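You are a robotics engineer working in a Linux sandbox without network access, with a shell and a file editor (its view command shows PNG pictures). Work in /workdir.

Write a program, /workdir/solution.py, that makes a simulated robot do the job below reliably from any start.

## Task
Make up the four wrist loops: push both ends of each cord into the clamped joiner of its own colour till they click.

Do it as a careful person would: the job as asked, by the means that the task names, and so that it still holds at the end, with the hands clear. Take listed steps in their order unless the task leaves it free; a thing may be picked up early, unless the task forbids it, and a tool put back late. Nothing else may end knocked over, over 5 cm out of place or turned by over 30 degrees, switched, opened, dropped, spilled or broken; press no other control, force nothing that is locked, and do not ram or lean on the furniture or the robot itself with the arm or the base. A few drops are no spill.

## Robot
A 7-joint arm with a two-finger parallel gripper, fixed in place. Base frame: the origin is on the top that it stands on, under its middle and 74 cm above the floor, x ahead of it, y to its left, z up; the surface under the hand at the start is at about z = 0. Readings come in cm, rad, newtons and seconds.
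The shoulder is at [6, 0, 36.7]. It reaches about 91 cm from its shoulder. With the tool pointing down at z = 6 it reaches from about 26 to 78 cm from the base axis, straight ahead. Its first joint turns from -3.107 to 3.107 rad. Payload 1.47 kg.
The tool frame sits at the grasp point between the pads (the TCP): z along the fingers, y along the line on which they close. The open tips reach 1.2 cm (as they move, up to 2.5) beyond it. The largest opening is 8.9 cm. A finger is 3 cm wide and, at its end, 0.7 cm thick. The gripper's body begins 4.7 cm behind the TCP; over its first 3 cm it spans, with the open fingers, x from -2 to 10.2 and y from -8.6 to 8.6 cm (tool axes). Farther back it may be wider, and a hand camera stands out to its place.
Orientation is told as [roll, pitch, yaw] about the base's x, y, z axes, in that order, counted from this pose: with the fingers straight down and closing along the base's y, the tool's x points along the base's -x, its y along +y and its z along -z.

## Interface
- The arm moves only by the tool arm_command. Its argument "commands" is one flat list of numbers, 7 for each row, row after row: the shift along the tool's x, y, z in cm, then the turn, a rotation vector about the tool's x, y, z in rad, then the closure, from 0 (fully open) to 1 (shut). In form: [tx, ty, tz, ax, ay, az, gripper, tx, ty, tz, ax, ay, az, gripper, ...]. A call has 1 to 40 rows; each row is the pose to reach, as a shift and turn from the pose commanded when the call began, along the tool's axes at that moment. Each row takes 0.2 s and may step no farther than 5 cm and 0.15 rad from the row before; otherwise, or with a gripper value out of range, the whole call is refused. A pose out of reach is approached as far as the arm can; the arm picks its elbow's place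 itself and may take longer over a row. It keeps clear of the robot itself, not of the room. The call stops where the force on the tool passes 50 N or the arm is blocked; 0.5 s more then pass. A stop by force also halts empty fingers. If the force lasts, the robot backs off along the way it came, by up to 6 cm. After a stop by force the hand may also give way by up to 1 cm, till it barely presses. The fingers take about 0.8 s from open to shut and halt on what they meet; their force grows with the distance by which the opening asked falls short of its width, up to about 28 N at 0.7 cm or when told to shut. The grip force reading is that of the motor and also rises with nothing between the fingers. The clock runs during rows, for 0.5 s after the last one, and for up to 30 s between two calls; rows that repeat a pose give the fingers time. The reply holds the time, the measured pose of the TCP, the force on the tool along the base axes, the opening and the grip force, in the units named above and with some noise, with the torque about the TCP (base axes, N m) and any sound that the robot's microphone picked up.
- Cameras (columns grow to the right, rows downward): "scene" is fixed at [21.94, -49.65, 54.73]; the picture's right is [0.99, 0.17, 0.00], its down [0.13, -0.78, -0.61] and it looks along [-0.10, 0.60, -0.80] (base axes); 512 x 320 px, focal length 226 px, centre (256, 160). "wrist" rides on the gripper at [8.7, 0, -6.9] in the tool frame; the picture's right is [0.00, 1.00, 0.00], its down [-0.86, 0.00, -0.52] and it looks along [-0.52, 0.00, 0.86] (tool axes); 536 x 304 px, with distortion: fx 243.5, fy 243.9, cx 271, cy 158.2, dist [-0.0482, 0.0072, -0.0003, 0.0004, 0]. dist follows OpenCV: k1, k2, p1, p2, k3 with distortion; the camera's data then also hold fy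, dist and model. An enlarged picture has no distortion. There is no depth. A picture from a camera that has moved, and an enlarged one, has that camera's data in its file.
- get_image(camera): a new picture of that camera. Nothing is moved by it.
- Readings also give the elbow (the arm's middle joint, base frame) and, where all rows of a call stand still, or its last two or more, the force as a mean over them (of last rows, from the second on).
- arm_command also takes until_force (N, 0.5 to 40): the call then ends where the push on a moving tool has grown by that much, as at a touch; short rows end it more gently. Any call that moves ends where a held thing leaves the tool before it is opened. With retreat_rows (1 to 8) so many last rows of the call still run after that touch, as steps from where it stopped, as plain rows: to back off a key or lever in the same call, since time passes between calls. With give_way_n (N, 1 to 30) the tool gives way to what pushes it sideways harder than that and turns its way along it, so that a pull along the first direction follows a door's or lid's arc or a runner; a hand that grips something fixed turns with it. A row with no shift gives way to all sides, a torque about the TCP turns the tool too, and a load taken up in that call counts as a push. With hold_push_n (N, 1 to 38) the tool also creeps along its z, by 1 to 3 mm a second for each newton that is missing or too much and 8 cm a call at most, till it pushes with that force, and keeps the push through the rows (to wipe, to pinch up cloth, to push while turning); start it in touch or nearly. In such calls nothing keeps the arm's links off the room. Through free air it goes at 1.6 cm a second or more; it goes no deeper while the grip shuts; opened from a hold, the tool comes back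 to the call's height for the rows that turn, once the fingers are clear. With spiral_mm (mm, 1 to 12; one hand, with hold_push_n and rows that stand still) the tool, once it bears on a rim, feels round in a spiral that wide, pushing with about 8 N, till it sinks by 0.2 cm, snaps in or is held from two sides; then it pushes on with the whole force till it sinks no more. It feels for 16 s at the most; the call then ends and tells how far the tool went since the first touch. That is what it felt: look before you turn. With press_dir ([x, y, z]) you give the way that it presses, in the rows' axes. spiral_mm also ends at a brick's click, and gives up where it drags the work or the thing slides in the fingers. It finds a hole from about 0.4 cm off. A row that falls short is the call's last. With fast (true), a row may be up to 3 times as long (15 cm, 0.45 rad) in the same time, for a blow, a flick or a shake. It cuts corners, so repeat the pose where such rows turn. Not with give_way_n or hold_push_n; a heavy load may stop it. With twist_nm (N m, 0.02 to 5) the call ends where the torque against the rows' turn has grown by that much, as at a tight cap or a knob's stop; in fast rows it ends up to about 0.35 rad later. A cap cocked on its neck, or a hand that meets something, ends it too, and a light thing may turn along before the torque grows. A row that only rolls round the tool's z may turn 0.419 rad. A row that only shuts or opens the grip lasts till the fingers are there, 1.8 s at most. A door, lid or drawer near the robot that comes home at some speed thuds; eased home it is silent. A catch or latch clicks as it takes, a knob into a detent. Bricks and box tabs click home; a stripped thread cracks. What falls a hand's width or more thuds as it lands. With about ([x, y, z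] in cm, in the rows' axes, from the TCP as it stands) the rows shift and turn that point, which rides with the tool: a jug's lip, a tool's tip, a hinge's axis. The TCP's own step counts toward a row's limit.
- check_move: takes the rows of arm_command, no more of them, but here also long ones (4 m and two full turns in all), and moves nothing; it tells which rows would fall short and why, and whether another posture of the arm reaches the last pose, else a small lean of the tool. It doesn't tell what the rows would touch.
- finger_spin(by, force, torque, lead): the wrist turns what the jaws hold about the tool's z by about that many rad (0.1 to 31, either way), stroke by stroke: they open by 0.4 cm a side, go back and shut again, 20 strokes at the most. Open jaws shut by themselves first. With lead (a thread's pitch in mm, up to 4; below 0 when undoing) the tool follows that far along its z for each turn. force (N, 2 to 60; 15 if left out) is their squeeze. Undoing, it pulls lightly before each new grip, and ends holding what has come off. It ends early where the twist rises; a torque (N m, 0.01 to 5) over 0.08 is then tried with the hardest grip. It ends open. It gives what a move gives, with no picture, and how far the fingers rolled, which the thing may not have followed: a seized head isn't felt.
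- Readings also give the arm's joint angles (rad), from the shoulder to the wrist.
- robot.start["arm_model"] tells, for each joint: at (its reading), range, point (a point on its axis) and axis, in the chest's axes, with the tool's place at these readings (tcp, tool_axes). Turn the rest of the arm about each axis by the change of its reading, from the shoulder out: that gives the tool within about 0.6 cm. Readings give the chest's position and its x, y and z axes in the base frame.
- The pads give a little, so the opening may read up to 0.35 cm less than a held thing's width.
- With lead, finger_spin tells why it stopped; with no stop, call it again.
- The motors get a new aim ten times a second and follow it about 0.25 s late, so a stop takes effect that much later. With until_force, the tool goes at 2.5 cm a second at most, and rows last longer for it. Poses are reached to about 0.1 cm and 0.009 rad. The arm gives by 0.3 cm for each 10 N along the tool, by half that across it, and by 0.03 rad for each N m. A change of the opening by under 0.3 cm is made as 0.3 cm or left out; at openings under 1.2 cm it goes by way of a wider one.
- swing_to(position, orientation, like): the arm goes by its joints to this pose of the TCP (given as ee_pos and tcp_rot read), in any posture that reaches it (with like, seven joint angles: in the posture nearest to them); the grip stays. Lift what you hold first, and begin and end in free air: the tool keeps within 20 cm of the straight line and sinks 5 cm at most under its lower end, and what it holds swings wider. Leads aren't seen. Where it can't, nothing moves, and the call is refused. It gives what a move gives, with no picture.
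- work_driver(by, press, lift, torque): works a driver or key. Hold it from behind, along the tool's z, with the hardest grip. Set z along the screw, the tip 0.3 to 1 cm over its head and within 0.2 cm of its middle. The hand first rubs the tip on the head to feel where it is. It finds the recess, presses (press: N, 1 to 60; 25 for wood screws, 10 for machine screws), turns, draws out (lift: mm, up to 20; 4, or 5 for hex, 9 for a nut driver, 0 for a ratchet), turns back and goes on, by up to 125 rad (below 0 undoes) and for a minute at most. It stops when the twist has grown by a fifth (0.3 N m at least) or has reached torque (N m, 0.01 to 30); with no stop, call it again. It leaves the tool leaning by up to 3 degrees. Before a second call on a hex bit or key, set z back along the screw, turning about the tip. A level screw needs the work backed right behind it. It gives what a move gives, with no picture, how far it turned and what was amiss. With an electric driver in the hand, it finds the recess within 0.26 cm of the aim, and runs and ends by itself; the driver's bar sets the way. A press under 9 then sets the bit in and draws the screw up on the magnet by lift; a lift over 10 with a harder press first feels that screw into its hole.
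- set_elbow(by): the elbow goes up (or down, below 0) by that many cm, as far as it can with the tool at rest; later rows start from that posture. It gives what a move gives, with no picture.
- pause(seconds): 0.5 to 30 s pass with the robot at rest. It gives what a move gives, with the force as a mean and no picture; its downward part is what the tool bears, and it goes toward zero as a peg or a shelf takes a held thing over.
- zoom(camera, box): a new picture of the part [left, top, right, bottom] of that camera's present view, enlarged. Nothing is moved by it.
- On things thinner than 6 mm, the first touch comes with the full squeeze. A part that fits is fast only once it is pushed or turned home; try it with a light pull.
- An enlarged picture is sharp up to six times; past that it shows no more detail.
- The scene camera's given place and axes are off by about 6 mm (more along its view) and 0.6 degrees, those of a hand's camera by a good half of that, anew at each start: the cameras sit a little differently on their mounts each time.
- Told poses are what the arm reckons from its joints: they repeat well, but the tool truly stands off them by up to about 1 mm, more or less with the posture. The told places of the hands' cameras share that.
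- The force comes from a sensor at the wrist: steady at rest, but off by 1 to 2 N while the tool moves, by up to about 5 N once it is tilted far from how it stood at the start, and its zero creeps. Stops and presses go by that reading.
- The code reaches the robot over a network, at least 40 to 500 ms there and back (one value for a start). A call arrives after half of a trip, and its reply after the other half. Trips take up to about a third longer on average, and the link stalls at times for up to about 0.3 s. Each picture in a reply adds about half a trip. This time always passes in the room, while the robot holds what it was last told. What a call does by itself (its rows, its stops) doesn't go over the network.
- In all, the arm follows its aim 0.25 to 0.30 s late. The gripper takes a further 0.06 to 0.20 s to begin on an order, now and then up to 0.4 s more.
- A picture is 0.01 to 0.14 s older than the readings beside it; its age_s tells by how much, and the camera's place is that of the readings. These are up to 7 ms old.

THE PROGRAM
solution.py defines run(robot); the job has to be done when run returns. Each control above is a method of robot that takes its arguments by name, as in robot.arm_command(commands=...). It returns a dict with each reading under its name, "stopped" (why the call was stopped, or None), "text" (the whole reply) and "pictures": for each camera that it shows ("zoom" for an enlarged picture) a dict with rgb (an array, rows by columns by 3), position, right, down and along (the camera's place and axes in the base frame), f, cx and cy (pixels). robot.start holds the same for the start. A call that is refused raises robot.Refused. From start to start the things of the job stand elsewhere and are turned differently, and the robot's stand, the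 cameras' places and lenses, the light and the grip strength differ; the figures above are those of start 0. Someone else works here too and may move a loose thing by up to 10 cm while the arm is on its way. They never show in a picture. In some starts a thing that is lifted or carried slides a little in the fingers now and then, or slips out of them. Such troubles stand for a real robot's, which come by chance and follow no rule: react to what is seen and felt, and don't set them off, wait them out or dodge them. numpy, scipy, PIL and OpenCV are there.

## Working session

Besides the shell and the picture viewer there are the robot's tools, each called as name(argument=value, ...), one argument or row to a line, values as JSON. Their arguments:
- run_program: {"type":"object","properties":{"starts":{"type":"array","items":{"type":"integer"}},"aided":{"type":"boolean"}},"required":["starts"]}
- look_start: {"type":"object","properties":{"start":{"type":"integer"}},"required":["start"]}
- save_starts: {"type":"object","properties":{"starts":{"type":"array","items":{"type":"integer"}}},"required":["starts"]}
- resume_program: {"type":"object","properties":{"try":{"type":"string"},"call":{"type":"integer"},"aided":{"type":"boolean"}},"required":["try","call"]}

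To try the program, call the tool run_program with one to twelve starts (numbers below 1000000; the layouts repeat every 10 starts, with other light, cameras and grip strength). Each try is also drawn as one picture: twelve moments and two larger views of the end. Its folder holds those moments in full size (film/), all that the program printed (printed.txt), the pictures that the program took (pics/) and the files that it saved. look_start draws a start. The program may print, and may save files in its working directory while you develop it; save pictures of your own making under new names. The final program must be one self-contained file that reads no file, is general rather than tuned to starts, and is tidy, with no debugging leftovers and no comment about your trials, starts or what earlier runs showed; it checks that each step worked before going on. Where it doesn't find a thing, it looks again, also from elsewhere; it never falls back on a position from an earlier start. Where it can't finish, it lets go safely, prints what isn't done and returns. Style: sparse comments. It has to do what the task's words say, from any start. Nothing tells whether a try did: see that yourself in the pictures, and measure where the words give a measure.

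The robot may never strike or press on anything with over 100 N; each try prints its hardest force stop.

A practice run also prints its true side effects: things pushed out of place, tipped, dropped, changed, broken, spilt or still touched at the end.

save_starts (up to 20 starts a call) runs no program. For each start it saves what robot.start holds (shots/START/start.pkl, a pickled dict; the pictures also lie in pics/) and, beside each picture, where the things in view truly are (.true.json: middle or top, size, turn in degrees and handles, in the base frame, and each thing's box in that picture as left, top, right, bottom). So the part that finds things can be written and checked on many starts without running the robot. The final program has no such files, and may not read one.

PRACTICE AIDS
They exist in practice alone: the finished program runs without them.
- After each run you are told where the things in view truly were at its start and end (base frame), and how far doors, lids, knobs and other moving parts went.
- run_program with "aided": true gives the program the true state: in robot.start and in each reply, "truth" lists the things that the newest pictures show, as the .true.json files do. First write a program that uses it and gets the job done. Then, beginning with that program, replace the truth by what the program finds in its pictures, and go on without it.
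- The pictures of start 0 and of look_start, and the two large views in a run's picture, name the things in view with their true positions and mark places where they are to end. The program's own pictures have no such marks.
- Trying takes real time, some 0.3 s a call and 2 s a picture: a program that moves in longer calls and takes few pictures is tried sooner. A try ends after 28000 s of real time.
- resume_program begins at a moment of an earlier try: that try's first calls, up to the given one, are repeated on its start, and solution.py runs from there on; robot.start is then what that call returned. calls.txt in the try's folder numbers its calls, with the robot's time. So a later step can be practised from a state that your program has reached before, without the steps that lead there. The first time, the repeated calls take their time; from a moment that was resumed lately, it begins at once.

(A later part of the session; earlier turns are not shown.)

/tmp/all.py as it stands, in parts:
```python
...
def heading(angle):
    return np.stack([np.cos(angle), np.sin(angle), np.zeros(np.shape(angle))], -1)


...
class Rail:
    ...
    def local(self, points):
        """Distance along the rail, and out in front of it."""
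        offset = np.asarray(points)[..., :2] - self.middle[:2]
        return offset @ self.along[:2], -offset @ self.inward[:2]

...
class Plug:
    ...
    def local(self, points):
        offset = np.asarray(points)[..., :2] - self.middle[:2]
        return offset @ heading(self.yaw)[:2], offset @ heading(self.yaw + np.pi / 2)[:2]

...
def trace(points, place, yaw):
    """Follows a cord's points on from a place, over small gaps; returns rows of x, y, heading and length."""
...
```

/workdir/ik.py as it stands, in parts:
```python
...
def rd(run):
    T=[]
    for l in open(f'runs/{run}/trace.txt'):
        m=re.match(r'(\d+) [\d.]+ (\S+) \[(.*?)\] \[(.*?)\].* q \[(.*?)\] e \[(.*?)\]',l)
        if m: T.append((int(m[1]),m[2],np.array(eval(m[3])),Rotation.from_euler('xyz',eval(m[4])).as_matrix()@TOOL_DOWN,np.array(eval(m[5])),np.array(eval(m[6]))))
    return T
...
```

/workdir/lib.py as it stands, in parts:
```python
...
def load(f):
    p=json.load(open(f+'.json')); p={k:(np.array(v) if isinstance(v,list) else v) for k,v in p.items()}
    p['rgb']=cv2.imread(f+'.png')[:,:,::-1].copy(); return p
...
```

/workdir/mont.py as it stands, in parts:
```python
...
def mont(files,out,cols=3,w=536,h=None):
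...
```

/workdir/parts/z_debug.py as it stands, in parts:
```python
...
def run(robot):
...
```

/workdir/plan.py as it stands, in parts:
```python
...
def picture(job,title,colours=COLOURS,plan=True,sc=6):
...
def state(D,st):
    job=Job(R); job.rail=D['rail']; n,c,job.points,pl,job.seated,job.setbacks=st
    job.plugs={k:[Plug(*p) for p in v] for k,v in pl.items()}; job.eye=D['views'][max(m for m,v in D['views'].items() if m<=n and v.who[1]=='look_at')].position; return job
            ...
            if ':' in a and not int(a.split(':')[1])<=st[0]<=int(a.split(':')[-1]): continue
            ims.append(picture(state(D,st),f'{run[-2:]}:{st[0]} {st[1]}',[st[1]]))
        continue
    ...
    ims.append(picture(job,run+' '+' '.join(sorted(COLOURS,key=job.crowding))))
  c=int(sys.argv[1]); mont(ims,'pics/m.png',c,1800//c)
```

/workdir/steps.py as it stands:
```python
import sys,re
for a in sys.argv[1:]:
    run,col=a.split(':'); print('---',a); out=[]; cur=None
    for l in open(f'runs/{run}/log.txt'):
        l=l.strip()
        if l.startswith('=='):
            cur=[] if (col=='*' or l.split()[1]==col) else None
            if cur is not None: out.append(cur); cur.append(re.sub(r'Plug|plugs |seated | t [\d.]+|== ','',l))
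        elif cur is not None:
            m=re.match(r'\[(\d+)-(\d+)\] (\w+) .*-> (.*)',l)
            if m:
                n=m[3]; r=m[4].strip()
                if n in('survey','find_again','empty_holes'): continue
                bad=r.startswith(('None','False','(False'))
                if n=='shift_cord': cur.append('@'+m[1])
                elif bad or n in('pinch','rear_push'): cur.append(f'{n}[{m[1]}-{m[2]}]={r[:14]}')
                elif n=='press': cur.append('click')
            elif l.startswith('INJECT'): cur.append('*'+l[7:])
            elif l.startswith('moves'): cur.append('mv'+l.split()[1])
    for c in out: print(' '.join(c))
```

run_program(
  starts=[40,41,42,43,44,45,46,47,48,49],
  aided=true,
)

```text
start 40: the program ran to its end; ended at 986 s after 672 calls; force stops 0; side effects: none; picture: runs/026_start40/film.png
truly, at the start (base frame, cm): red loop cord middle [54.7, -23.6, 0.3]; red cord end middle [49.7, -15.0, 0.5], turned 17.0 degrees; red cord end middle [54.0, -13.7, 0.5], turned 17.0 degrees; black loop cord middle [9.7, -29.6, 0.2]; black cord end middle [9.4, -19.7, 0.5], turned -11.0 degrees; black cord end middle [13.7, -20.5, 0.5], turned -11.0 degrees; green loop cord middle [78.5, -14.5, 0.3]; green cord end middle [76.2, -4.9, 0.5], turned 1.0 degrees; green cord end middle [80.6, -4.8, 0.5], turned 1.0 degrees; blue loop cord middle [19.1, -14.6, 0.3]; wrist loop card middle [34.2, 16.2, 9.0], turned 3.0 degrees
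truly, at the end (base frame, cm): red loop cord middle [31.7, -13.1, 1.4]; red cord end middle [29.9, -3.8, 2.9], turned 2.0 degrees; red cord end middle [32.5, -3.5, 2.9], turned 3.0 degrees; black loop cord middle [39.0, -12.9, 1.6]; black cord end middle [40.1, -3.3, 2.9], turned 3.0 degrees; green loop cord middle [46.6, -12.6, 1.6]; green cord end middle [45.1, -3.0, 2.9], turned 2.0 degrees; green cord end middle [47.7, -3.0, 2.9], turned 3.0 degrees; blue loop cord middle [53.8, -11.9, 1.7]; blue cord end middle [52.7, -2.6, 3.0], turned 2.0 degrees; blue cord end middle [55.3, -2.5, 2.9], turned 3.0 degrees; wrist loop card middle [34.2, 16.2, 9.0], turned 3.0 degrees
END t 985.8 calls 672 pics 81 real 1400 failures {'red': 2, 'black': 4, 'green': 2, 'blue': 8}

start 41: the program ran to its end; ended at 864 s after 614 calls; force stops 0; side effects: none; picture: runs/026_start41/film.png
truly, at the start (base frame, cm): red loop cord middle [49.5, -30.7, 0.3]; red cord end middle [47.8, -20.9, 0.5], turned -3.0 degrees; red cord end middle [52.2, -21.2, 0.5], turned -3.0 degrees; black loop cord middle [10.0, -29.9, 0.3]; green loop cord middle [70.8, -35.4, 0.3]; green cord end middle [67.8, -25.9, 0.5], turned 5.0 degrees; green cord end middle [72.2, -25.5, 0.5], turned 5.0 degrees; blue loop cord middle [18.6, -15.2, 0.3]; wrist loop card middle [46.5, 8.2, 9.0], turned -8.0 degrees
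truly, at the end (base frame, cm): red loop cord middle [27.7, -17.5, 1.6]; red cord end middle [27.6, -8.0, 2.9], turned -6.0 degrees; red cord end middle [30.2, -8.2, 2.9], turned -6.0 degrees; black loop cord middle [35.0, -18.1, 1.6]; black cord end middle [37.7, -9.0, 3.0], turned -6.0 degrees; green loop cord middle [43.3, -19.2, 1.6]; green cord end middle [42.7, -9.6, 2.9], turned -6.0 degrees; green cord end middle [45.3, -9.8, 3.0], turned -6.0 degrees; blue loop cord middle [50.7, -20.0, 1.7]; blue cord end middle [50.2, -10.4, 3.0], turned -6.0 degrees; blue cord end middle [52.8, -10.7, 2.9], turned -6.0 degrees; wrist loop card middle [46.5, 8.2, 9.0], turned -8.0 degrees
END t 864.1 calls 614 pics 73 real 1299 failures {'red': 2, 'black': 5, 'green': 2, 'blue': 6}

start 42: the program ran to its end; ended at 930 s after 598 calls; force stops 0; side effects: none; picture: runs/026_start42/film.png
truly, at the start (base frame, cm): red loop cord middle [61.6, -16.3, 0.3]; red cord end middle [64.8, -6.9, 0.5], turned -32.0 degrees; red cord end middle [68.6, -9.3, 0.5], turned -32.0 degrees; black loop cord middle [8.8, -24.5, 0.3]; black cord end middle [11.3, -14.8, 0.5], turned -27.0 degrees; black cord end middle [15.2, -16.8, 0.5], turned -27.0 degrees; green loop cord middle [77.8, -8.7, 0.3]; green cord end middle [75.0, 0.8, 0.5], turned 4.0 degrees; green cord end middle [79.4, 1.1, 0.5], turned 4.0 degrees; blue loop cord middle [35.7, -18.3, 0.3]; blue cord end middle [35.7, -8.4, 0.5], turned 13.0 degrees; wrist loop card middle [44.4, 14.5, 9.0], turned 6.0 degrees
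truly, at the end (base frame, cm): red loop cord middle [33.0, -13.4, 1.7]; red cord end middle [31.1, -3.9, 2.9], turned 4.0 degrees; red cord end middle [33.8, -3.8, 3.0], turned 5.0 degrees; black loop cord middle [40.6, -13.0, 1.6]; black cord end middle [41.3, -3.3, 2.9], turned 4.0 degrees; green loop cord middle [47.4, -12.4, 1.6]; green cord end middle [46.3, -3.0, 2.9], turned 3.0 degrees; green cord end middle [48.9, -2.8, 3.0], turned 4.0 degrees; blue loop cord middle [55.7, -11.9, 1.6]; blue cord end middle [53.9, -2.4, 2.9], turned 4.0 degrees; blue cord end middle [56.5, -2.2, 2.9], turned 4.0 degrees; wrist loop card middle [44.4, 14.5, 9.0], turned 6.0 degrees
END t 930.2 calls 598 pics 73 real 1357 failures {'red': 4, 'black': 3, 'green': 5, 'blue': 2}

start 43: the program ran to its end; ended at 1189 s after 759 calls; force stops 0; side effects: none; picture: runs/026_start43/film.png
truly, at the start (base frame, cm): red loop cord middle [48.1, -36.2, 0.3]; red cord end middle [47.7, -26.3, 0.5], turned -11.0 degrees; red cord end middle [52.0, -27.1, 0.5], turned -11.0 degrees; black loop cord middle [8.9, -32.7, 0.2]; green loop cord middle [74.6, -26.0, 0.3]; green cord end middle [71.6, -16.5, 0.5], turned 5.0 degrees; green cord end middle [76.0, -16.2, 0.5], turned 5.0 degrees; blue loop cord middle [29.6, -33.4, 0.3]; wrist loop card middle [42.3, 7.7, 9.0], turned -10.0 degrees
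truly, at the end (base frame, cm): red loop cord middle [29.6, -19.8, 1.6]; red cord end middle [30.2, -10.2, 2.9], turned -11.0 degrees; black loop cord middle [34.6, -19.5, 1.6]; black cord end middle [37.6, -11.7, 2.9], turned -12.0 degrees; black cord end middle [40.2, -12.2, 2.9], turned -12.0 degrees; green loop cord middle [45.4, -22.8, 1.5]; green cord end middle [45.1, -13.1, 2.9], turned -12.0 degrees; green cord end middle [47.7, -13.7, 2.9], turned -11.0 degrees; blue loop cord middle [51.8, -24.2, 1.6]; blue cord end middle [52.6, -14.7, 2.9], turned -11.0 degrees; blue cord end middle [55.1, -15.1, 2.9], turned -11.0 degrees; wrist loop card middle [42.3, 7.7, 9.0], turned -10.0 degrees
END t 1189.2 calls 759 pics 90 real 1710 failures {'red': 2, 'black': 5, 'green': 7, 'blue': 10}

start 44: the program ran to its end; ended at 2108 s after 1412 calls; force stops 1, the hardest at 53 N; side effects: none; picture: runs/026_start44/film.png
truly, at the start (base frame, cm): red loop cord middle [35.1, -21.7, 0.2]; red cord end middle [25.9, -25.6, 0.5], turned 100.0 degrees; red cord end middle [25.2, -21.3, 0.5], turned 100.0 degrees; black loop cord middle [15.3, -73.3, 0.3]; black cord end middle [5.4, -72.4, 0.5], turned 72.0 degrees; black cord end middle [6.8, -68.2, 0.5], turned 72.0 degrees; green loop cord middle [26.4, -8.3, 0.3]; green cord end middle [16.5, -8.0, 0.5], turned 75.0 degrees; green cord end middle [17.6, -3.7, 0.5], turned 75.0 degrees; blue loop cord middle [17.2, -52.6, 0.3]; blue cord end middle [10.6, -60.0, 0.5], turned 125.0 degrees; blue cord end middle [8.0, -56.5, 0.5], turned 125.0 degrees
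truly, at the end (base frame, cm): red loop cord middle [18.6, -47.1, 1.8]; red cord end middle [9.0, -46.1, 2.9], turned -87.0 degrees; red cord end middle [9.2, -48.7, 2.9], turned -87.0 degrees; black loop cord middle [18.3, -39.0, 1.6]; black cord end middle [8.9, -41.1, 3.0], turned 93.0 degrees; black cord end middle [8.7, -38.5, 2.9], turned 93.0 degrees; green loop cord middle [18.0, -29.8, 1.3]; green cord end middle [8.5, -30.9, 3.0], turned 93.0 degrees; green cord end middle [8.7, -31.8, 0.5], turned 108.0 degrees; blue loop cord middle [20.5, -24.8, 1.0]; blue cord end middle [15.3, -24.3, 0.9], turned 84.0 degrees; blue cord end middle [8.1, -23.3, 2.9], turned 92.0 degrees; wrist loop card middle [-11.7, -43.5, 9.0], turned 92.0 degrees
STOP 135 rise<go<look_at stopped in row 1: the arm was blocked; the commanded pose is now the measured one
STOP 137 swing<travel<go the arm was blocked; the commanded pose is now the measured one
STOP 138 swing<travel<go the arm was blocked; the commanded pose is now the measured one
STOP 718 swing<travel<go the force on the tool passed its limit at 53 N (the readings are from after the stop); the
Stopped: dev limit
Not done: the green loop has 1 of its 2 ends in.
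Not done: the blue loop has 1 of its 2 ends in.
END t 2108.4 calls 1412 pics 195 real 2986 failures {'red': 5, 'black': 2, 'green': 13, 'blue': 20}

start 45: the program ran to its end; ended at 962 s after 622 calls; force stops 0; side effects: none; picture: runs/026_start45/film.png
truly, at the start (base frame, cm): red loop cord middle [75.2, -8.9, 0.3]; black loop cord middle [19.4, -18.0, 0.3]; black cord end middle [17.8, -8.2, 0.5], turned -3.0 degrees; black cord end middle [22.2, -8.4, 0.5], turned -3.0 degrees; green loop cord middle [71.5, -24.6, 0.3]; green cord end middle [73.9, -14.9, 0.5], turned -27.0 degrees; green cord end middle [77.9, -16.9, 0.5], turned -27.0 degrees; blue loop cord middle [31.9, -33.3, 0.2]; blue cord end middle [26.0, -25.3, 0.5], turned 23.0 degrees; blue cord end middle [30.1, -23.5, 0.5], turned 23.0 degrees
truly, at the end (base frame, cm): red loop cord middle [31.8, -15.6, 1.6]; red cord end middle [29.9, -6.4, 3.0], turned -1.0 degrees; red cord end middle [32.5, -6.5, 3.0], turned -1.0 degrees; black loop cord middle [38.7, -16.1, 1.6]; black cord end middle [40.1, -6.6, 2.9], turned -1.0 degrees; green loop cord middle [46.6, -16.3, 1.6]; green cord end middle [45.1, -6.7, 3.0], turned -2.0 degrees; green cord end middle [47.7, -6.7, 3.0], turned -1.0 degrees; blue loop cord middle [53.9, -16.4, 1.6]; blue cord end middle [52.7, -6.8, 3.0], turned -1.0 degrees; blue cord end middle [55.3, -6.9, 3.0], turned -1.0 degrees; wrist loop card middle [49.0, 11.6, 9.0], turned 4.0 degrees
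END t 962.2 calls 622 pics 74 real 1382 failures {'red': 3, 'black': 3, 'green': 4, 'blue': 4}

start 46: the program ran to its end; ended at 1112 s after 723 calls; force stops 0; side effects: none; picture: runs/026_start46/film.png
truly, at the start (base frame, cm): red loop cord middle [61.2, -2.1, 0.3]; red cord end middle [56.9, 6.8, 0.5], turned 12.0 degrees; red cord end middle [61.2, 7.8, 0.5], turned 12.0 degrees; black loop cord middle [8.9, -27.3, 0.3]; black cord end middle [8.5, -17.4, 0.5], turned 15.0 degrees; green loop cord middle [70.8, -7.3, 0.3]; green cord end middle [64.0, -0.1, 0.5], turned 30.0 degrees; green cord end middle [67.6, 2.1, 0.5], turned 32.0 degrees; blue loop cord middle [18.4, -24.8, 0.3]; wrist loop card middle [38.4, 19.6, 9.0], turned 0.0 degrees
truly, at the end (base frame, cm): red loop cord middle [27.1, -10.9, 1.7]; red cord end middle [24.1, -1.7, 2.9], turned 9.0 degrees; red cord end middle [26.7, -1.4, 2.9], turned 9.0 degrees; black loop cord middle [34.5, -8.7, 1.6]; green loop cord middle [41.9, -8.8, 1.4]; green cord end middle [39.1, 0.4, 2.9], turned 9.0 degrees; green cord end middle [41.7, 0.8, 3.0], turned 9.0 degrees; blue loop cord middle [49.7, -7.5, 1.6]; blue cord end middle [46.6, 1.7, 3.0], turned 9.0 degrees; blue cord end middle [49.2, 2.1, 3.0], turned 9.0 degrees; wrist loop card middle [38.4, 19.6, 9.0], turned 0.0 degrees
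END t 1111.6 calls 723 pics 88 real 1616 failures {'red': 4, 'black': 9, 'green': 2, 'blue': 2}

start 47: the program ran to its end; ended at 1964 s after 1294 calls; force stops 0; side effects: none; picture: runs/026_start47/film.png
truly, at the start (base frame, cm): red loop cord middle [65.3, -29.3, 0.2]; red cord end middle [58.7, -21.9, 0.5], turned 28.0 degrees; red cord end middle [62.6, -19.8, 0.5], turned 28.0 degrees; black loop cord middle [17.9, -16.7, 0.3]; black cord end middle [14.3, -7.5, 0.5], turned 9.0 degrees; black cord end middle [18.6, -6.8, 0.5], turned 9.0 degrees; green loop cord middle [78.4, -12.3, 0.3]; green cord end middle [74.0, -3.4, 0.5], turned 14.0 degrees; green cord end middle [78.3, -2.4, 0.5], turned 14.0 degrees; blue loop cord middle [21.2, -8.6, 0.4]; blue cord end middle [15.6, -1.0, 0.5], turned 33.0 degrees; blue cord end middle [19.3, 1.4, 0.5], turned 33.0 degrees; wrist loop card middle [42.2, 16.2, 9.0], turned 1.0 degrees
truly, at the end (base frame, cm): red loop cord middle [30.5, -12.7, 1.9]; red cord end middle [30.2, -3.6, 2.9], turned 3.0 degrees; red cord end middle [32.8, -3.5, 3.0], turned 3.0 degrees; black loop cord middle [42.7, -9.4, 2.3]; black cord end middle [46.0, -1.8, 4.2], turned -5.0 degrees; black cord end middle [40.4, -2.9, 3.0], turned 4.0 degrees; green loop cord middle [47.4, -12.2, 0.9]; green cord end middle [44.6, -2.9, 0.5], turned 0.0 degrees; green cord end middle [48.0, -2.5, 2.9], turned 3.0 degrees; blue loop cord middle [52.8, -11.4, 1.9]; blue cord end middle [53.0, -2.2, 3.0], turned 3.0 degrees; blue cord end middle [55.6, -2.1, 2.9], turned 4.0 degrees; wrist loop card middle [42.2, 16.2, 9.0], turned 1.0 degrees
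STOP 543 open_to<rear_push<g stopped in row 1: the held thing left the tool; the commanded pose is now the measured one
Not done: the black loop has 1 of its 2 ends in.
END t 1964.0 calls 1294 pics 196 real 2592 failures {'red': 5, 'black': 20, 'green': 2, 'blue': 12}

start 48: the program ran to its end; ended at 866 s after 611 calls; force stops 0; side effects: none; picture: runs/026_start48/film.png
truly, at the start (base frame, cm): red loop cord middle [57.7, -4.1, 0.3]; red cord end middle [60.7, 5.4, 0.5], turned -31.0 degrees; red cord end middle [64.5, 3.2, 0.5], turned -31.0 degrees; black loop cord middle [7.6, -23.9, 0.3]; green loop cord middle [72.5, -19.7, 0.3]; green cord end middle [70.9, -9.9, 0.5], turned -3.0 degrees; green cord end middle [75.3, -10.1, 0.5], turned -3.0 degrees; blue loop cord middle [19.9, -30.0, 0.2]; wrist loop card middle [37.6, 16.4, 9.0], turned 6.0 degrees
truly, at the end (base frame, cm): red loop cord middle [23.0, -8.2, 1.6]; red cord end middle [26.1, -1.5, 3.0], turned 1.0 degrees; red cord end middle [28.8, -1.4, 2.9], turned 3.0 degrees; black loop cord middle [34.8, -10.7, 1.6]; green loop cord middle [42.7, -10.6, 1.6]; green cord end middle [41.3, -1.1, 2.9], turned 1.0 degrees; green cord end middle [43.9, -1.0, 3.0], turned 2.0 degrees; blue loop cord middle [50.8, -10.3, 1.7]; blue cord end middle [48.9, -0.8, 3.0], turned 2.0 degrees; blue cord end middle [51.5, -0.8, 3.0], turned 2.0 degrees; wrist loop card middle [37.6, 16.4, 9.0], turned 6.0 degrees
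END t 866.3 calls 611 pics 72 real 1246 failures {'red': 3, 'black': 5, 'green': 2, 'blue': 4}

start 49: the program ran to its end; ended at 1115 s after 825 calls; force stops 0; side effects: none; picture: runs/026_start49/film.png
truly, at the start (base frame, cm): red loop cord middle [61.1, -7.3, 0.3]; red cord end middle [53.5, -0.9, 0.5], turned 37.0 degrees; red cord end middle [57.0, 1.7, 0.5], turned 37.0 degrees; black loop cord middle [21.0, -21.8, 0.3]; black cord end middle [16.1, -13.2, 0.5], turned 17.0 degrees; black cord end middle [20.3, -11.9, 0.5], turned 17.0 degrees; green loop cord middle [78.8, -14.7, 0.2]; green cord end middle [74.9, -5.5, 0.5], turned 10.0 degrees; green cord end middle [79.2, -4.7, 0.5], turned 10.0 degrees; blue loop cord middle [35.0, -25.0, 0.2]; blue cord end middle [35.8, -15.1, 0.5], turned -18.0 degrees; blue cord end middle [40.0, -16.4, 0.5], turned -18.0 degrees
truly, at the end (base frame, cm): red loop cord middle [34.9, -7.0, 1.5]; red cord end middle [31.4, 1.9, 2.9], turned 13.0 degrees; red cord end middle [33.9, 2.6, 2.9], turned 13.0 degrees; black loop cord middle [49.4, -3.6, 2.2]; black cord end middle [48.6, -2.4, 0.6], turned -117.0 degrees; black cord end middle [41.4, 4.3, 3.0], turned 15.0 degrees; green loop cord middle [49.7, -3.5, 1.4]; green cord end middle [46.2, 5.3, 2.9], turned 13.0 degrees; green cord end middle [48.7, 6.0, 2.9], turned 13.0 degrees; blue loop cord middle [57.4, -1.8, 1.7]; blue cord end middle [53.6, 7.0, 3.0], turned 13.0 degrees; blue cord end middle [56.1, 7.7, 2.9], turned 13.0 degrees; wrist loop card middle [29.3, 22.0, 9.0], turned 16.0 degrees
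Not done: the black loop has 1 of its 2 ends in.
END t 1115.2 calls 824 pics 101 real 1653 failures {'red': 2, 'black': 19, 'green': 2, 'blue': 5}
```

```bash
cd /workdir && python3 steps.py 026_start44:green 026_start44:blue 026_start47:black 026_start49:black | cut -c1-140; awk '($1>=126 && $1<=140)||($1>=714&&$1<=720)' runs/026_start44/trace.txt | cut -c1-210
```

```text
--- 026_start44:green
green [] ((16.52 -8.09 166) (17.68 -3.80 166)) pts 149 mv22 pinch[389-397]=True @385
green [] ((21.02 -14.33 129) (16.62 -31.91 201)) pts 170
green [-1] ((24.59 -15.20 101)) pts 140 *false click
green [-1] () pts 132 mv58 pinch[599-606]=True @596
green [-1] ((13.39 -29.15 183)) pts 133
green [] () pts 128 mv66 pinch[1037-1047]=True @1034
green [] ((31.98 -25.91 77)) pts 157
green [1] () pts 95 mv40 pinch[1154-1161]=False @1147
green [1] () pts 98 mv14 pinch[1218-1226]=True @1211
green [1] () pts 117 mv14 pinch[1251-1259]=True @1248
green [1] () pts 123 mv8 pinch[1312-1322]=True @1305
green [1] () pts 123 mv18 pinch[1347-1357]=True @1344
green [1] () pts 119 mv8 pinch[1382-1389]=True @1375
green [1] () pts 129
--- 026_start44:blue
blue [] ((10.94 -59.94 215) (8.17 -56.57 215)) pts 182 *half press rear_push[74-93]=True
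blue [-1] () pts 130 mv22 pinch[117-127]=True @110
blue [-1] ((15.43 -34.47 231)) pts 150 mv58 pinch[148-158]=True @142
blue [-1] ((19.49 -41.23 249)) pts 144
blue [1] ((14.44 -24.69 156)) pts 126 check_grip[668-669]=None
blue [1] ((14.75 -25.09 166)) pts 125 check_grip[688-689]=None
blue [1] ((14.72 -25.19 167)) pts 126 mv0 @695
blue [1] ((22.51 -26.86 160)) pts 134 mv2 pinch[702-712]=True @698
blue [1] ((15.36 -27.71 189)) pts 135 check_grip[733-734]=None
blue [1] ((14.72 -25.30 168)) pts 138 check_grip[753-754]=None
blue [1] ((14.90 -25.26 169)) pts 137 mv15 pinch[772-780]=True @768
blue [1] ((14.78 -32.20 192)) pts 151 check_grip[803-804]=None
blue [1] ((14.46 -25.19 167)) pts 141 check_grip[826-827]=None
blue [1] ((14.51 -25.03 163)) pts 138 mv14 pinch[841-851]=True @833
blue [1] ((14.93 -30.83 189)) pts 143 check_grip[878-879]=None
blue [1] ((14.78 -25.26 168)) pts 143 check_grip[901-902]=None
blue [1] ((14.49 -25.08 164)) pts 138 mv32 pinch[916-923]=True @908
blue [1] ((16.92 -31.45 198)) pts 151 check_grip[950-951]=None
blue [1] ((14.71 -25.27 168)) pts 141 check_grip[973-974]=None
blue [1] ((14.49 -25.09 163)) pts 142 mv12 pinch[984-991]=True @980
--- 026_start47:black
black [] ((20.49 -7.02 93) (14.26 -7.56 98)) pts 163 mv46 pinch[361-371]=True @353
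black [] ((20.67 -11.93 157)) pts 123 mv62 pinch[401-411]=True @394
black [] ((42.51 -8.82 80) (23.68 -14.65 148)) pts 126 *drop carry[435-440]=False
black [] ((24.03 -15.04 147) (38.45 -8.17 92)) pts 153
black [1] ((23.74 -15.81 162)) pts 126 mv45 pinch[498-508]=True @493
black [1] ((43.50 -5.61 68)) pts 150 *half press rear_push[540-543]=False
black [1] () pts 115 mv0 @560
black [1] () pts 118 mv2 pinch[604-614]=True @601
black [1] ((43.33 -14.59 294)) pts 97 grip_plug[709-710]=None
black [1] () pts 103 mv12 pinch[761-769]=True @757
black [1] () pts 117 mv12 pinch[796-803]=True @789
black [1] () pts 118 mv4 pinch[829-836]=True @826
black [1] () pts 111 mv0 @1093
black [1] () pts 116 mv0 @1108
black [1] () pts 121 mv8 pinch[1127-1128]=False @1123
black [1] () pts 117 mv4 pinch[1177-1178]=False @1173
black [1] () pts 124 mv0 @1192
black [1] () pts 120 mv0 @1205
black [1] () pts 119 mv0 @1219
black [1] () pts 118 mv4 pinch[1238-1239]=False @1234
--- 026_start49:black
black [] ((20.39 -11.86 107) (16.20 -13.17 107)) pts 161 mv32 pinch[307-317]=True @303
black [] ((23.91 -12.38 155) (39.46 -3.39 92)) pts 164
black [1] ((27.63 -12.69 169)) pts 149 *false click
black [1] () pts 140 mv66 pinch[503-513]=True @496
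black [1] ((35.29 -6.23 149)) pts 179 mv42 pinch[532-539]=True @528
black [1] ((36.84 -3.79 136)) pts 168 mv40 pinch[557-564]=True @550
black [1] () pts 144 mv58 pinch[589-599]=True @585
black [1] () pts 147 mv8 pinch[625-635]=True @620
black [1] ((37.96 -8.86 74)) pts 141 mv2 pinch[647-654]=True @644
black [1] ((40.69 -9.03 103)) pts 104 mv48 pinch[670-680]=True @664
black [1] ((42.96 -15.07 357)) pts 104 grip_plug[699-700]=None
black [1] ((43.17 -14.91 346)) pts 113 grip_plug[710-711]=None
black [1] ((43.21 -14.93 346)) pts 102 mv14 pinch[719-729]=True @716
black [1] ((42.77 -13.76 357)) pts 112 grip_plug[740-741]=None
black [1] ((43.25 -13.73 353)) pts 99 mv2 pinch[750-761]=False @746
black [1] ((42.85 -13.58 348)) pts 75 mv6 pinch[770-781]=False @766
black [1] ((43.00 -13.62 349)) pts 95 mv0 @786
black [1] ((42.98 -13.66 352)) pts 93 mv20 pinch[793-803]=True @789
black [1] ((48.51 -2.30 133)) pts 123 mv0 @811
126 184.7 straight<shut_round<pinch [21.9, -29.43, 2.53] [-0.002, 0.007, -0.181] F [0.3, 0.2, 0.5] w 1.88 0.1 q [-1.03, 0.43, -0.02, 2.68, 0.08, 0.04, 2.19] e [15.0, -15.0, 61.0]  
127 185.8 open_to<shut_round<pinch [21.91, -29.43, 2.53] [-0.002, 0.007, -0.18] F [0.29, 0.27, 0.24] w 0.28 28.1 q [-1.03, 0.43, -0.02, 2.68, 0.08, 0.04, 2.19] e [15.0, -15.0, 61.0]  
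128 188.3 rise<shift_cord<g [21.88, -29.39, 7.0] [-0.002, 0.007, -0.181] F [-0.5, 0.0, -0.1] w 0.28 27.9 q [-0.98, 0.24, -0.08, 2.72, 0.06, 0.19, 2.2] e [12.0, -10.0, 64.0]  
129 190.3 glide<shift_cord<g [20.1, -31.45, 6.99] [0.004, 0.002, 0.574] F [-1.2, 1.3, -0.5] w 0.28 27.5 q [-1.21, 0.26, 0.04, 2.68, -0.07, 0.2, 1.47] e [11.0, -12.0, 64.0]  
130 192.2 glide<shift_cord<g [18.45, -32.41, 6.76] [0.007, -0.009, 1.101] F [-1.7, 2.6, -0.6] w 0.28 28.0 q [-1.41, 0.28, 0.16, 2.66, -0.2, 0.22, 0.98] e [9.0, -13.0, 64.0]  stopped in row 6: the force on the t
131 194.5 straight<set_down<shift_cord [18.42, -32.5, 2.89] [0.005, 0.0, 1.1] F [-1.5, 2.0, 0.9] w 0.28 28.1 q [-1.31, 0.43, 0.05, 2.63, -0.26, 0.09, 1.04] e [11.0, -16.0, 61.0]  
132 195.6 open_to<set_down<shift_cord [18.52, -32.5, 2.9] [0.0, 0.009, 1.108] F [-0.16, 0.62, 0.55] w 1.6 0.1 q [-1.29, 0.43, 0.03, 2.64, -0.27, 0.07, 1.04] e [11.0, -16.0, 61.0]  
133 197.6 rise<set_down<shift_cord [18.3, -32.2, 9.34] [0.0, -0.003, 1.103] F [-2.1, 2.8, -1.8] w 1.64 1.5 q [-1.42, 0.17, 0.19, 2.7, -0.1, 0.28, 0.91] e [9.0, -10.0, 65.0]  
134 199.5 swing<travel<go [17.68, -32.85, 8.91] [0.007, 0.028, 1.814] F [-17.6, 25.5, -8.1] w 1.8 6.0 q [-1.24, 0.18, 0.0, 2.7, -0.04, 0.23, 0.14] e [9.0, -10.0, 65.0]  
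135 201.0 rise<go<look_at [17.28, -32.07, 9.0] [0.005, 0.002, 1.801] F [-4.3, 7.2, 0.6] w 1.64 1.8 q [-1.23, 0.17, 0.0, 2.72, -0.02, 0.26, 0.13] e [9.0, -9.0, 65.0]  stopped in row 1: the arm was blocked; the c
136 203.0 swing<travel<go [16.73, -31.77, 10.0] [-0.052, 0.04, 2.403] F [-18.8, 23.2, -15.6] w 1.56 0.0 q [-1.3, 0.11, 0.05, 2.74, 0.21, 0.29, -0.71] e [9.0, -8.0, 65.0]  
137 204.9 swing<travel<go [16.17, -30.88, 9.81] [-0.195, 0.131, 2.946] F [-8.6, 8.0, -5.6] w 1.56 0.0 q [-1.3, 0.15, -0.02, 2.65, 0.43, 0.51, -1.53] e [8.0, -9.0, 65.0]  the arm was blocked; the commanded pose 
138 206.4 swing<travel<go [17.24, -26.76, 6.59] [-0.396, 0.202, -2.889] F [-3.1, 18.4, -5.8] w 1.56 0.0 q [-1.31, 0.33, 0.02, 2.53, 0.3, 0.7, -1.85] e [10.0, -14.0, 63.0] pop the arm was blocked; the commanded 
139 207.7 rise<go<look_at [18.16, -31.08, 11.24] [-0.295, 0.206, -2.876] F [-0.2, -0.2, 0.1] w 1.6 0.0 q [-1.31, 0.21, 0.01, 2.48, 0.28, 0.77, -1.83] e [9.0, -11.0, 64.0] thud 
140 209.1 swing<travel<go [26.31, -44.86, 20.74] [0.0, 0.22, -2.597] F [0.2, -0.2, 0.5] w 1.6 0.1 q [-1.27, 0.26, 0.04, 2.08, 0.27, 0.87, -1.95] e [10.0, -12.0, 64.0]  
714 1085.1 glide<shift_cord<g [22.12, -26.66, 7.0] [0.0, -0.009, -2.924] F [-2.5, -1.5, -0.2] w 0.4 28.1 q [-1.1, 0.2, 0.05, 2.79, -0.12, 0.15, -1.15] e [11.0, -10.0, 64.0]  stopped in row 6: the force on the t
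715 1087.5 straight<set_down<shift_cord [22.14, -26.69, 2.9] [0.0, -0.002, -2.927] F [-1.3, -1.0, 0.8] w 0.4 27.9 q [-1.06, 0.39, -0.0, 2.76, -0.15, -0.0, -1.13] e [14.0, -14.0, 62.0]  
716 1088.6 open_to<set_down<shift_cord [22.2, -26.67, 2.93] [0.0, -0.002, -2.927] F [-1.08, -0.94, 0.7] w 1.6 0.1 q [-1.06, 0.39, -0.0, 2.75, -0.15, 0.0, -1.12] e [14.0, -14.0, 62.0]  
717 1090.7 rise<set_down<shift_cord [22.08, -26.63, 9.49] [0.0, -0.004, -2.929] F [-1.6, -1.2, -0.2] w 1.6 0.1 q [-1.17, 0.08, 0.13, 2.81, -0.05, 0.25, -1.2] e [10.0, -7.0, 65.0]  
718 1092.7 swing<travel<go [22.44, -35.67, 11.2] [-0.164, 0.286, -2.737] F [-13.6, 3.1, -5.2] w 1.6 0.1 q [-1.21, 0.3, -0.04, 2.35, 0.43, 0.73, -2.03] e [11.0, -13.0, 63.0]  the force on the tool passed its lim
719 1093.8 swing<travel<go [27.18, -35.13, 12.13] [-0.009, 0.22, -2.594] F [-1.1, -0.2, 0.2] w 1.64 0.5 q [-1.11, 0.24, 0.02, 2.43, 0.43, 0.54, -2.02] e [11.0, -11.0, 64.0] pop, pop 
720 1095.0 travel<go<look_at [27.34, -35.13, 12.2] [0.002, 0.22, -2.592] F [-0.31, -0.48, 0.71] w 1.6 0.1 q [-1.12, 0.23, 0.03, 2.44, 0.44, 0.52, -2.02] e [11.0, -11.0, 64.0]  
```

```bash
cd /workdir && cat > plan2.py <<'EOF'
# plan2.py COLS run:colour[:n0:n1]   states with the move that was really made
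from plan import *
ims=[]
for a in sys.argv[2:]:
    run,col,*rng=a.split(':'); D=load(run,G); rng=[int(x) for x in rng] or [0,9999]
    T=[(int(m[1]),m[2],np.array(eval(m[3])),eval(m[4])[2]) for m in (re.match(r'(\d+) [\d.]+ (\S+) (\[.*?\]) (\[.*?\])',l) for l in open(f'runs/{run}/trace.txt')) if m]
    S=D['states']
    for i,st in enumerate(S):
        if st[1]!=col or not rng[0]<=st[0]<=rng[1]: continue
        end=S[i+1][0] if i+1<len(S) else 1e9
        job=state(D,st); sc=8; im=picture(job,'',[],False,sc); P=lambda p:tuple(int(x) for x in (np.array(job.rail.local(p))+[50,13])*sc)
        A=[t for t in T if st[0]<t[0]<=end and t[1].startswith('open_to<shut_round<pinch')][-1:]; B=[t for t in T if st[0]<t[0]<=end and t[1].startswith('open_to<set_down<shift')]
        for t in A+B: cv2.line(im,P(t[2]-2*heading(t[3])),P(t[2]+2*heading(t[3])),(255,0,255),2)
        if A and B: cv2.arrowedLine(im,P(A[0][2]),P(B[0][2]),(255,0,255),1)
        im=np.ascontiguousarray(im[8*sc:45*sc,22*sc:78*sc]); cv2.putText(im,f'{run[-2:]}:{st[0]} {st[1]}',(5,15),0,.5,(0,0,0),1); ims.append(im)
c=int(sys.argv[1]); mont(ims,'pics/m.png',c,1800//c)
EOF
python3 plan2.py 5 026_start49:black:490:900 026_start47:black:490:1100
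```

```text
(no output)
```

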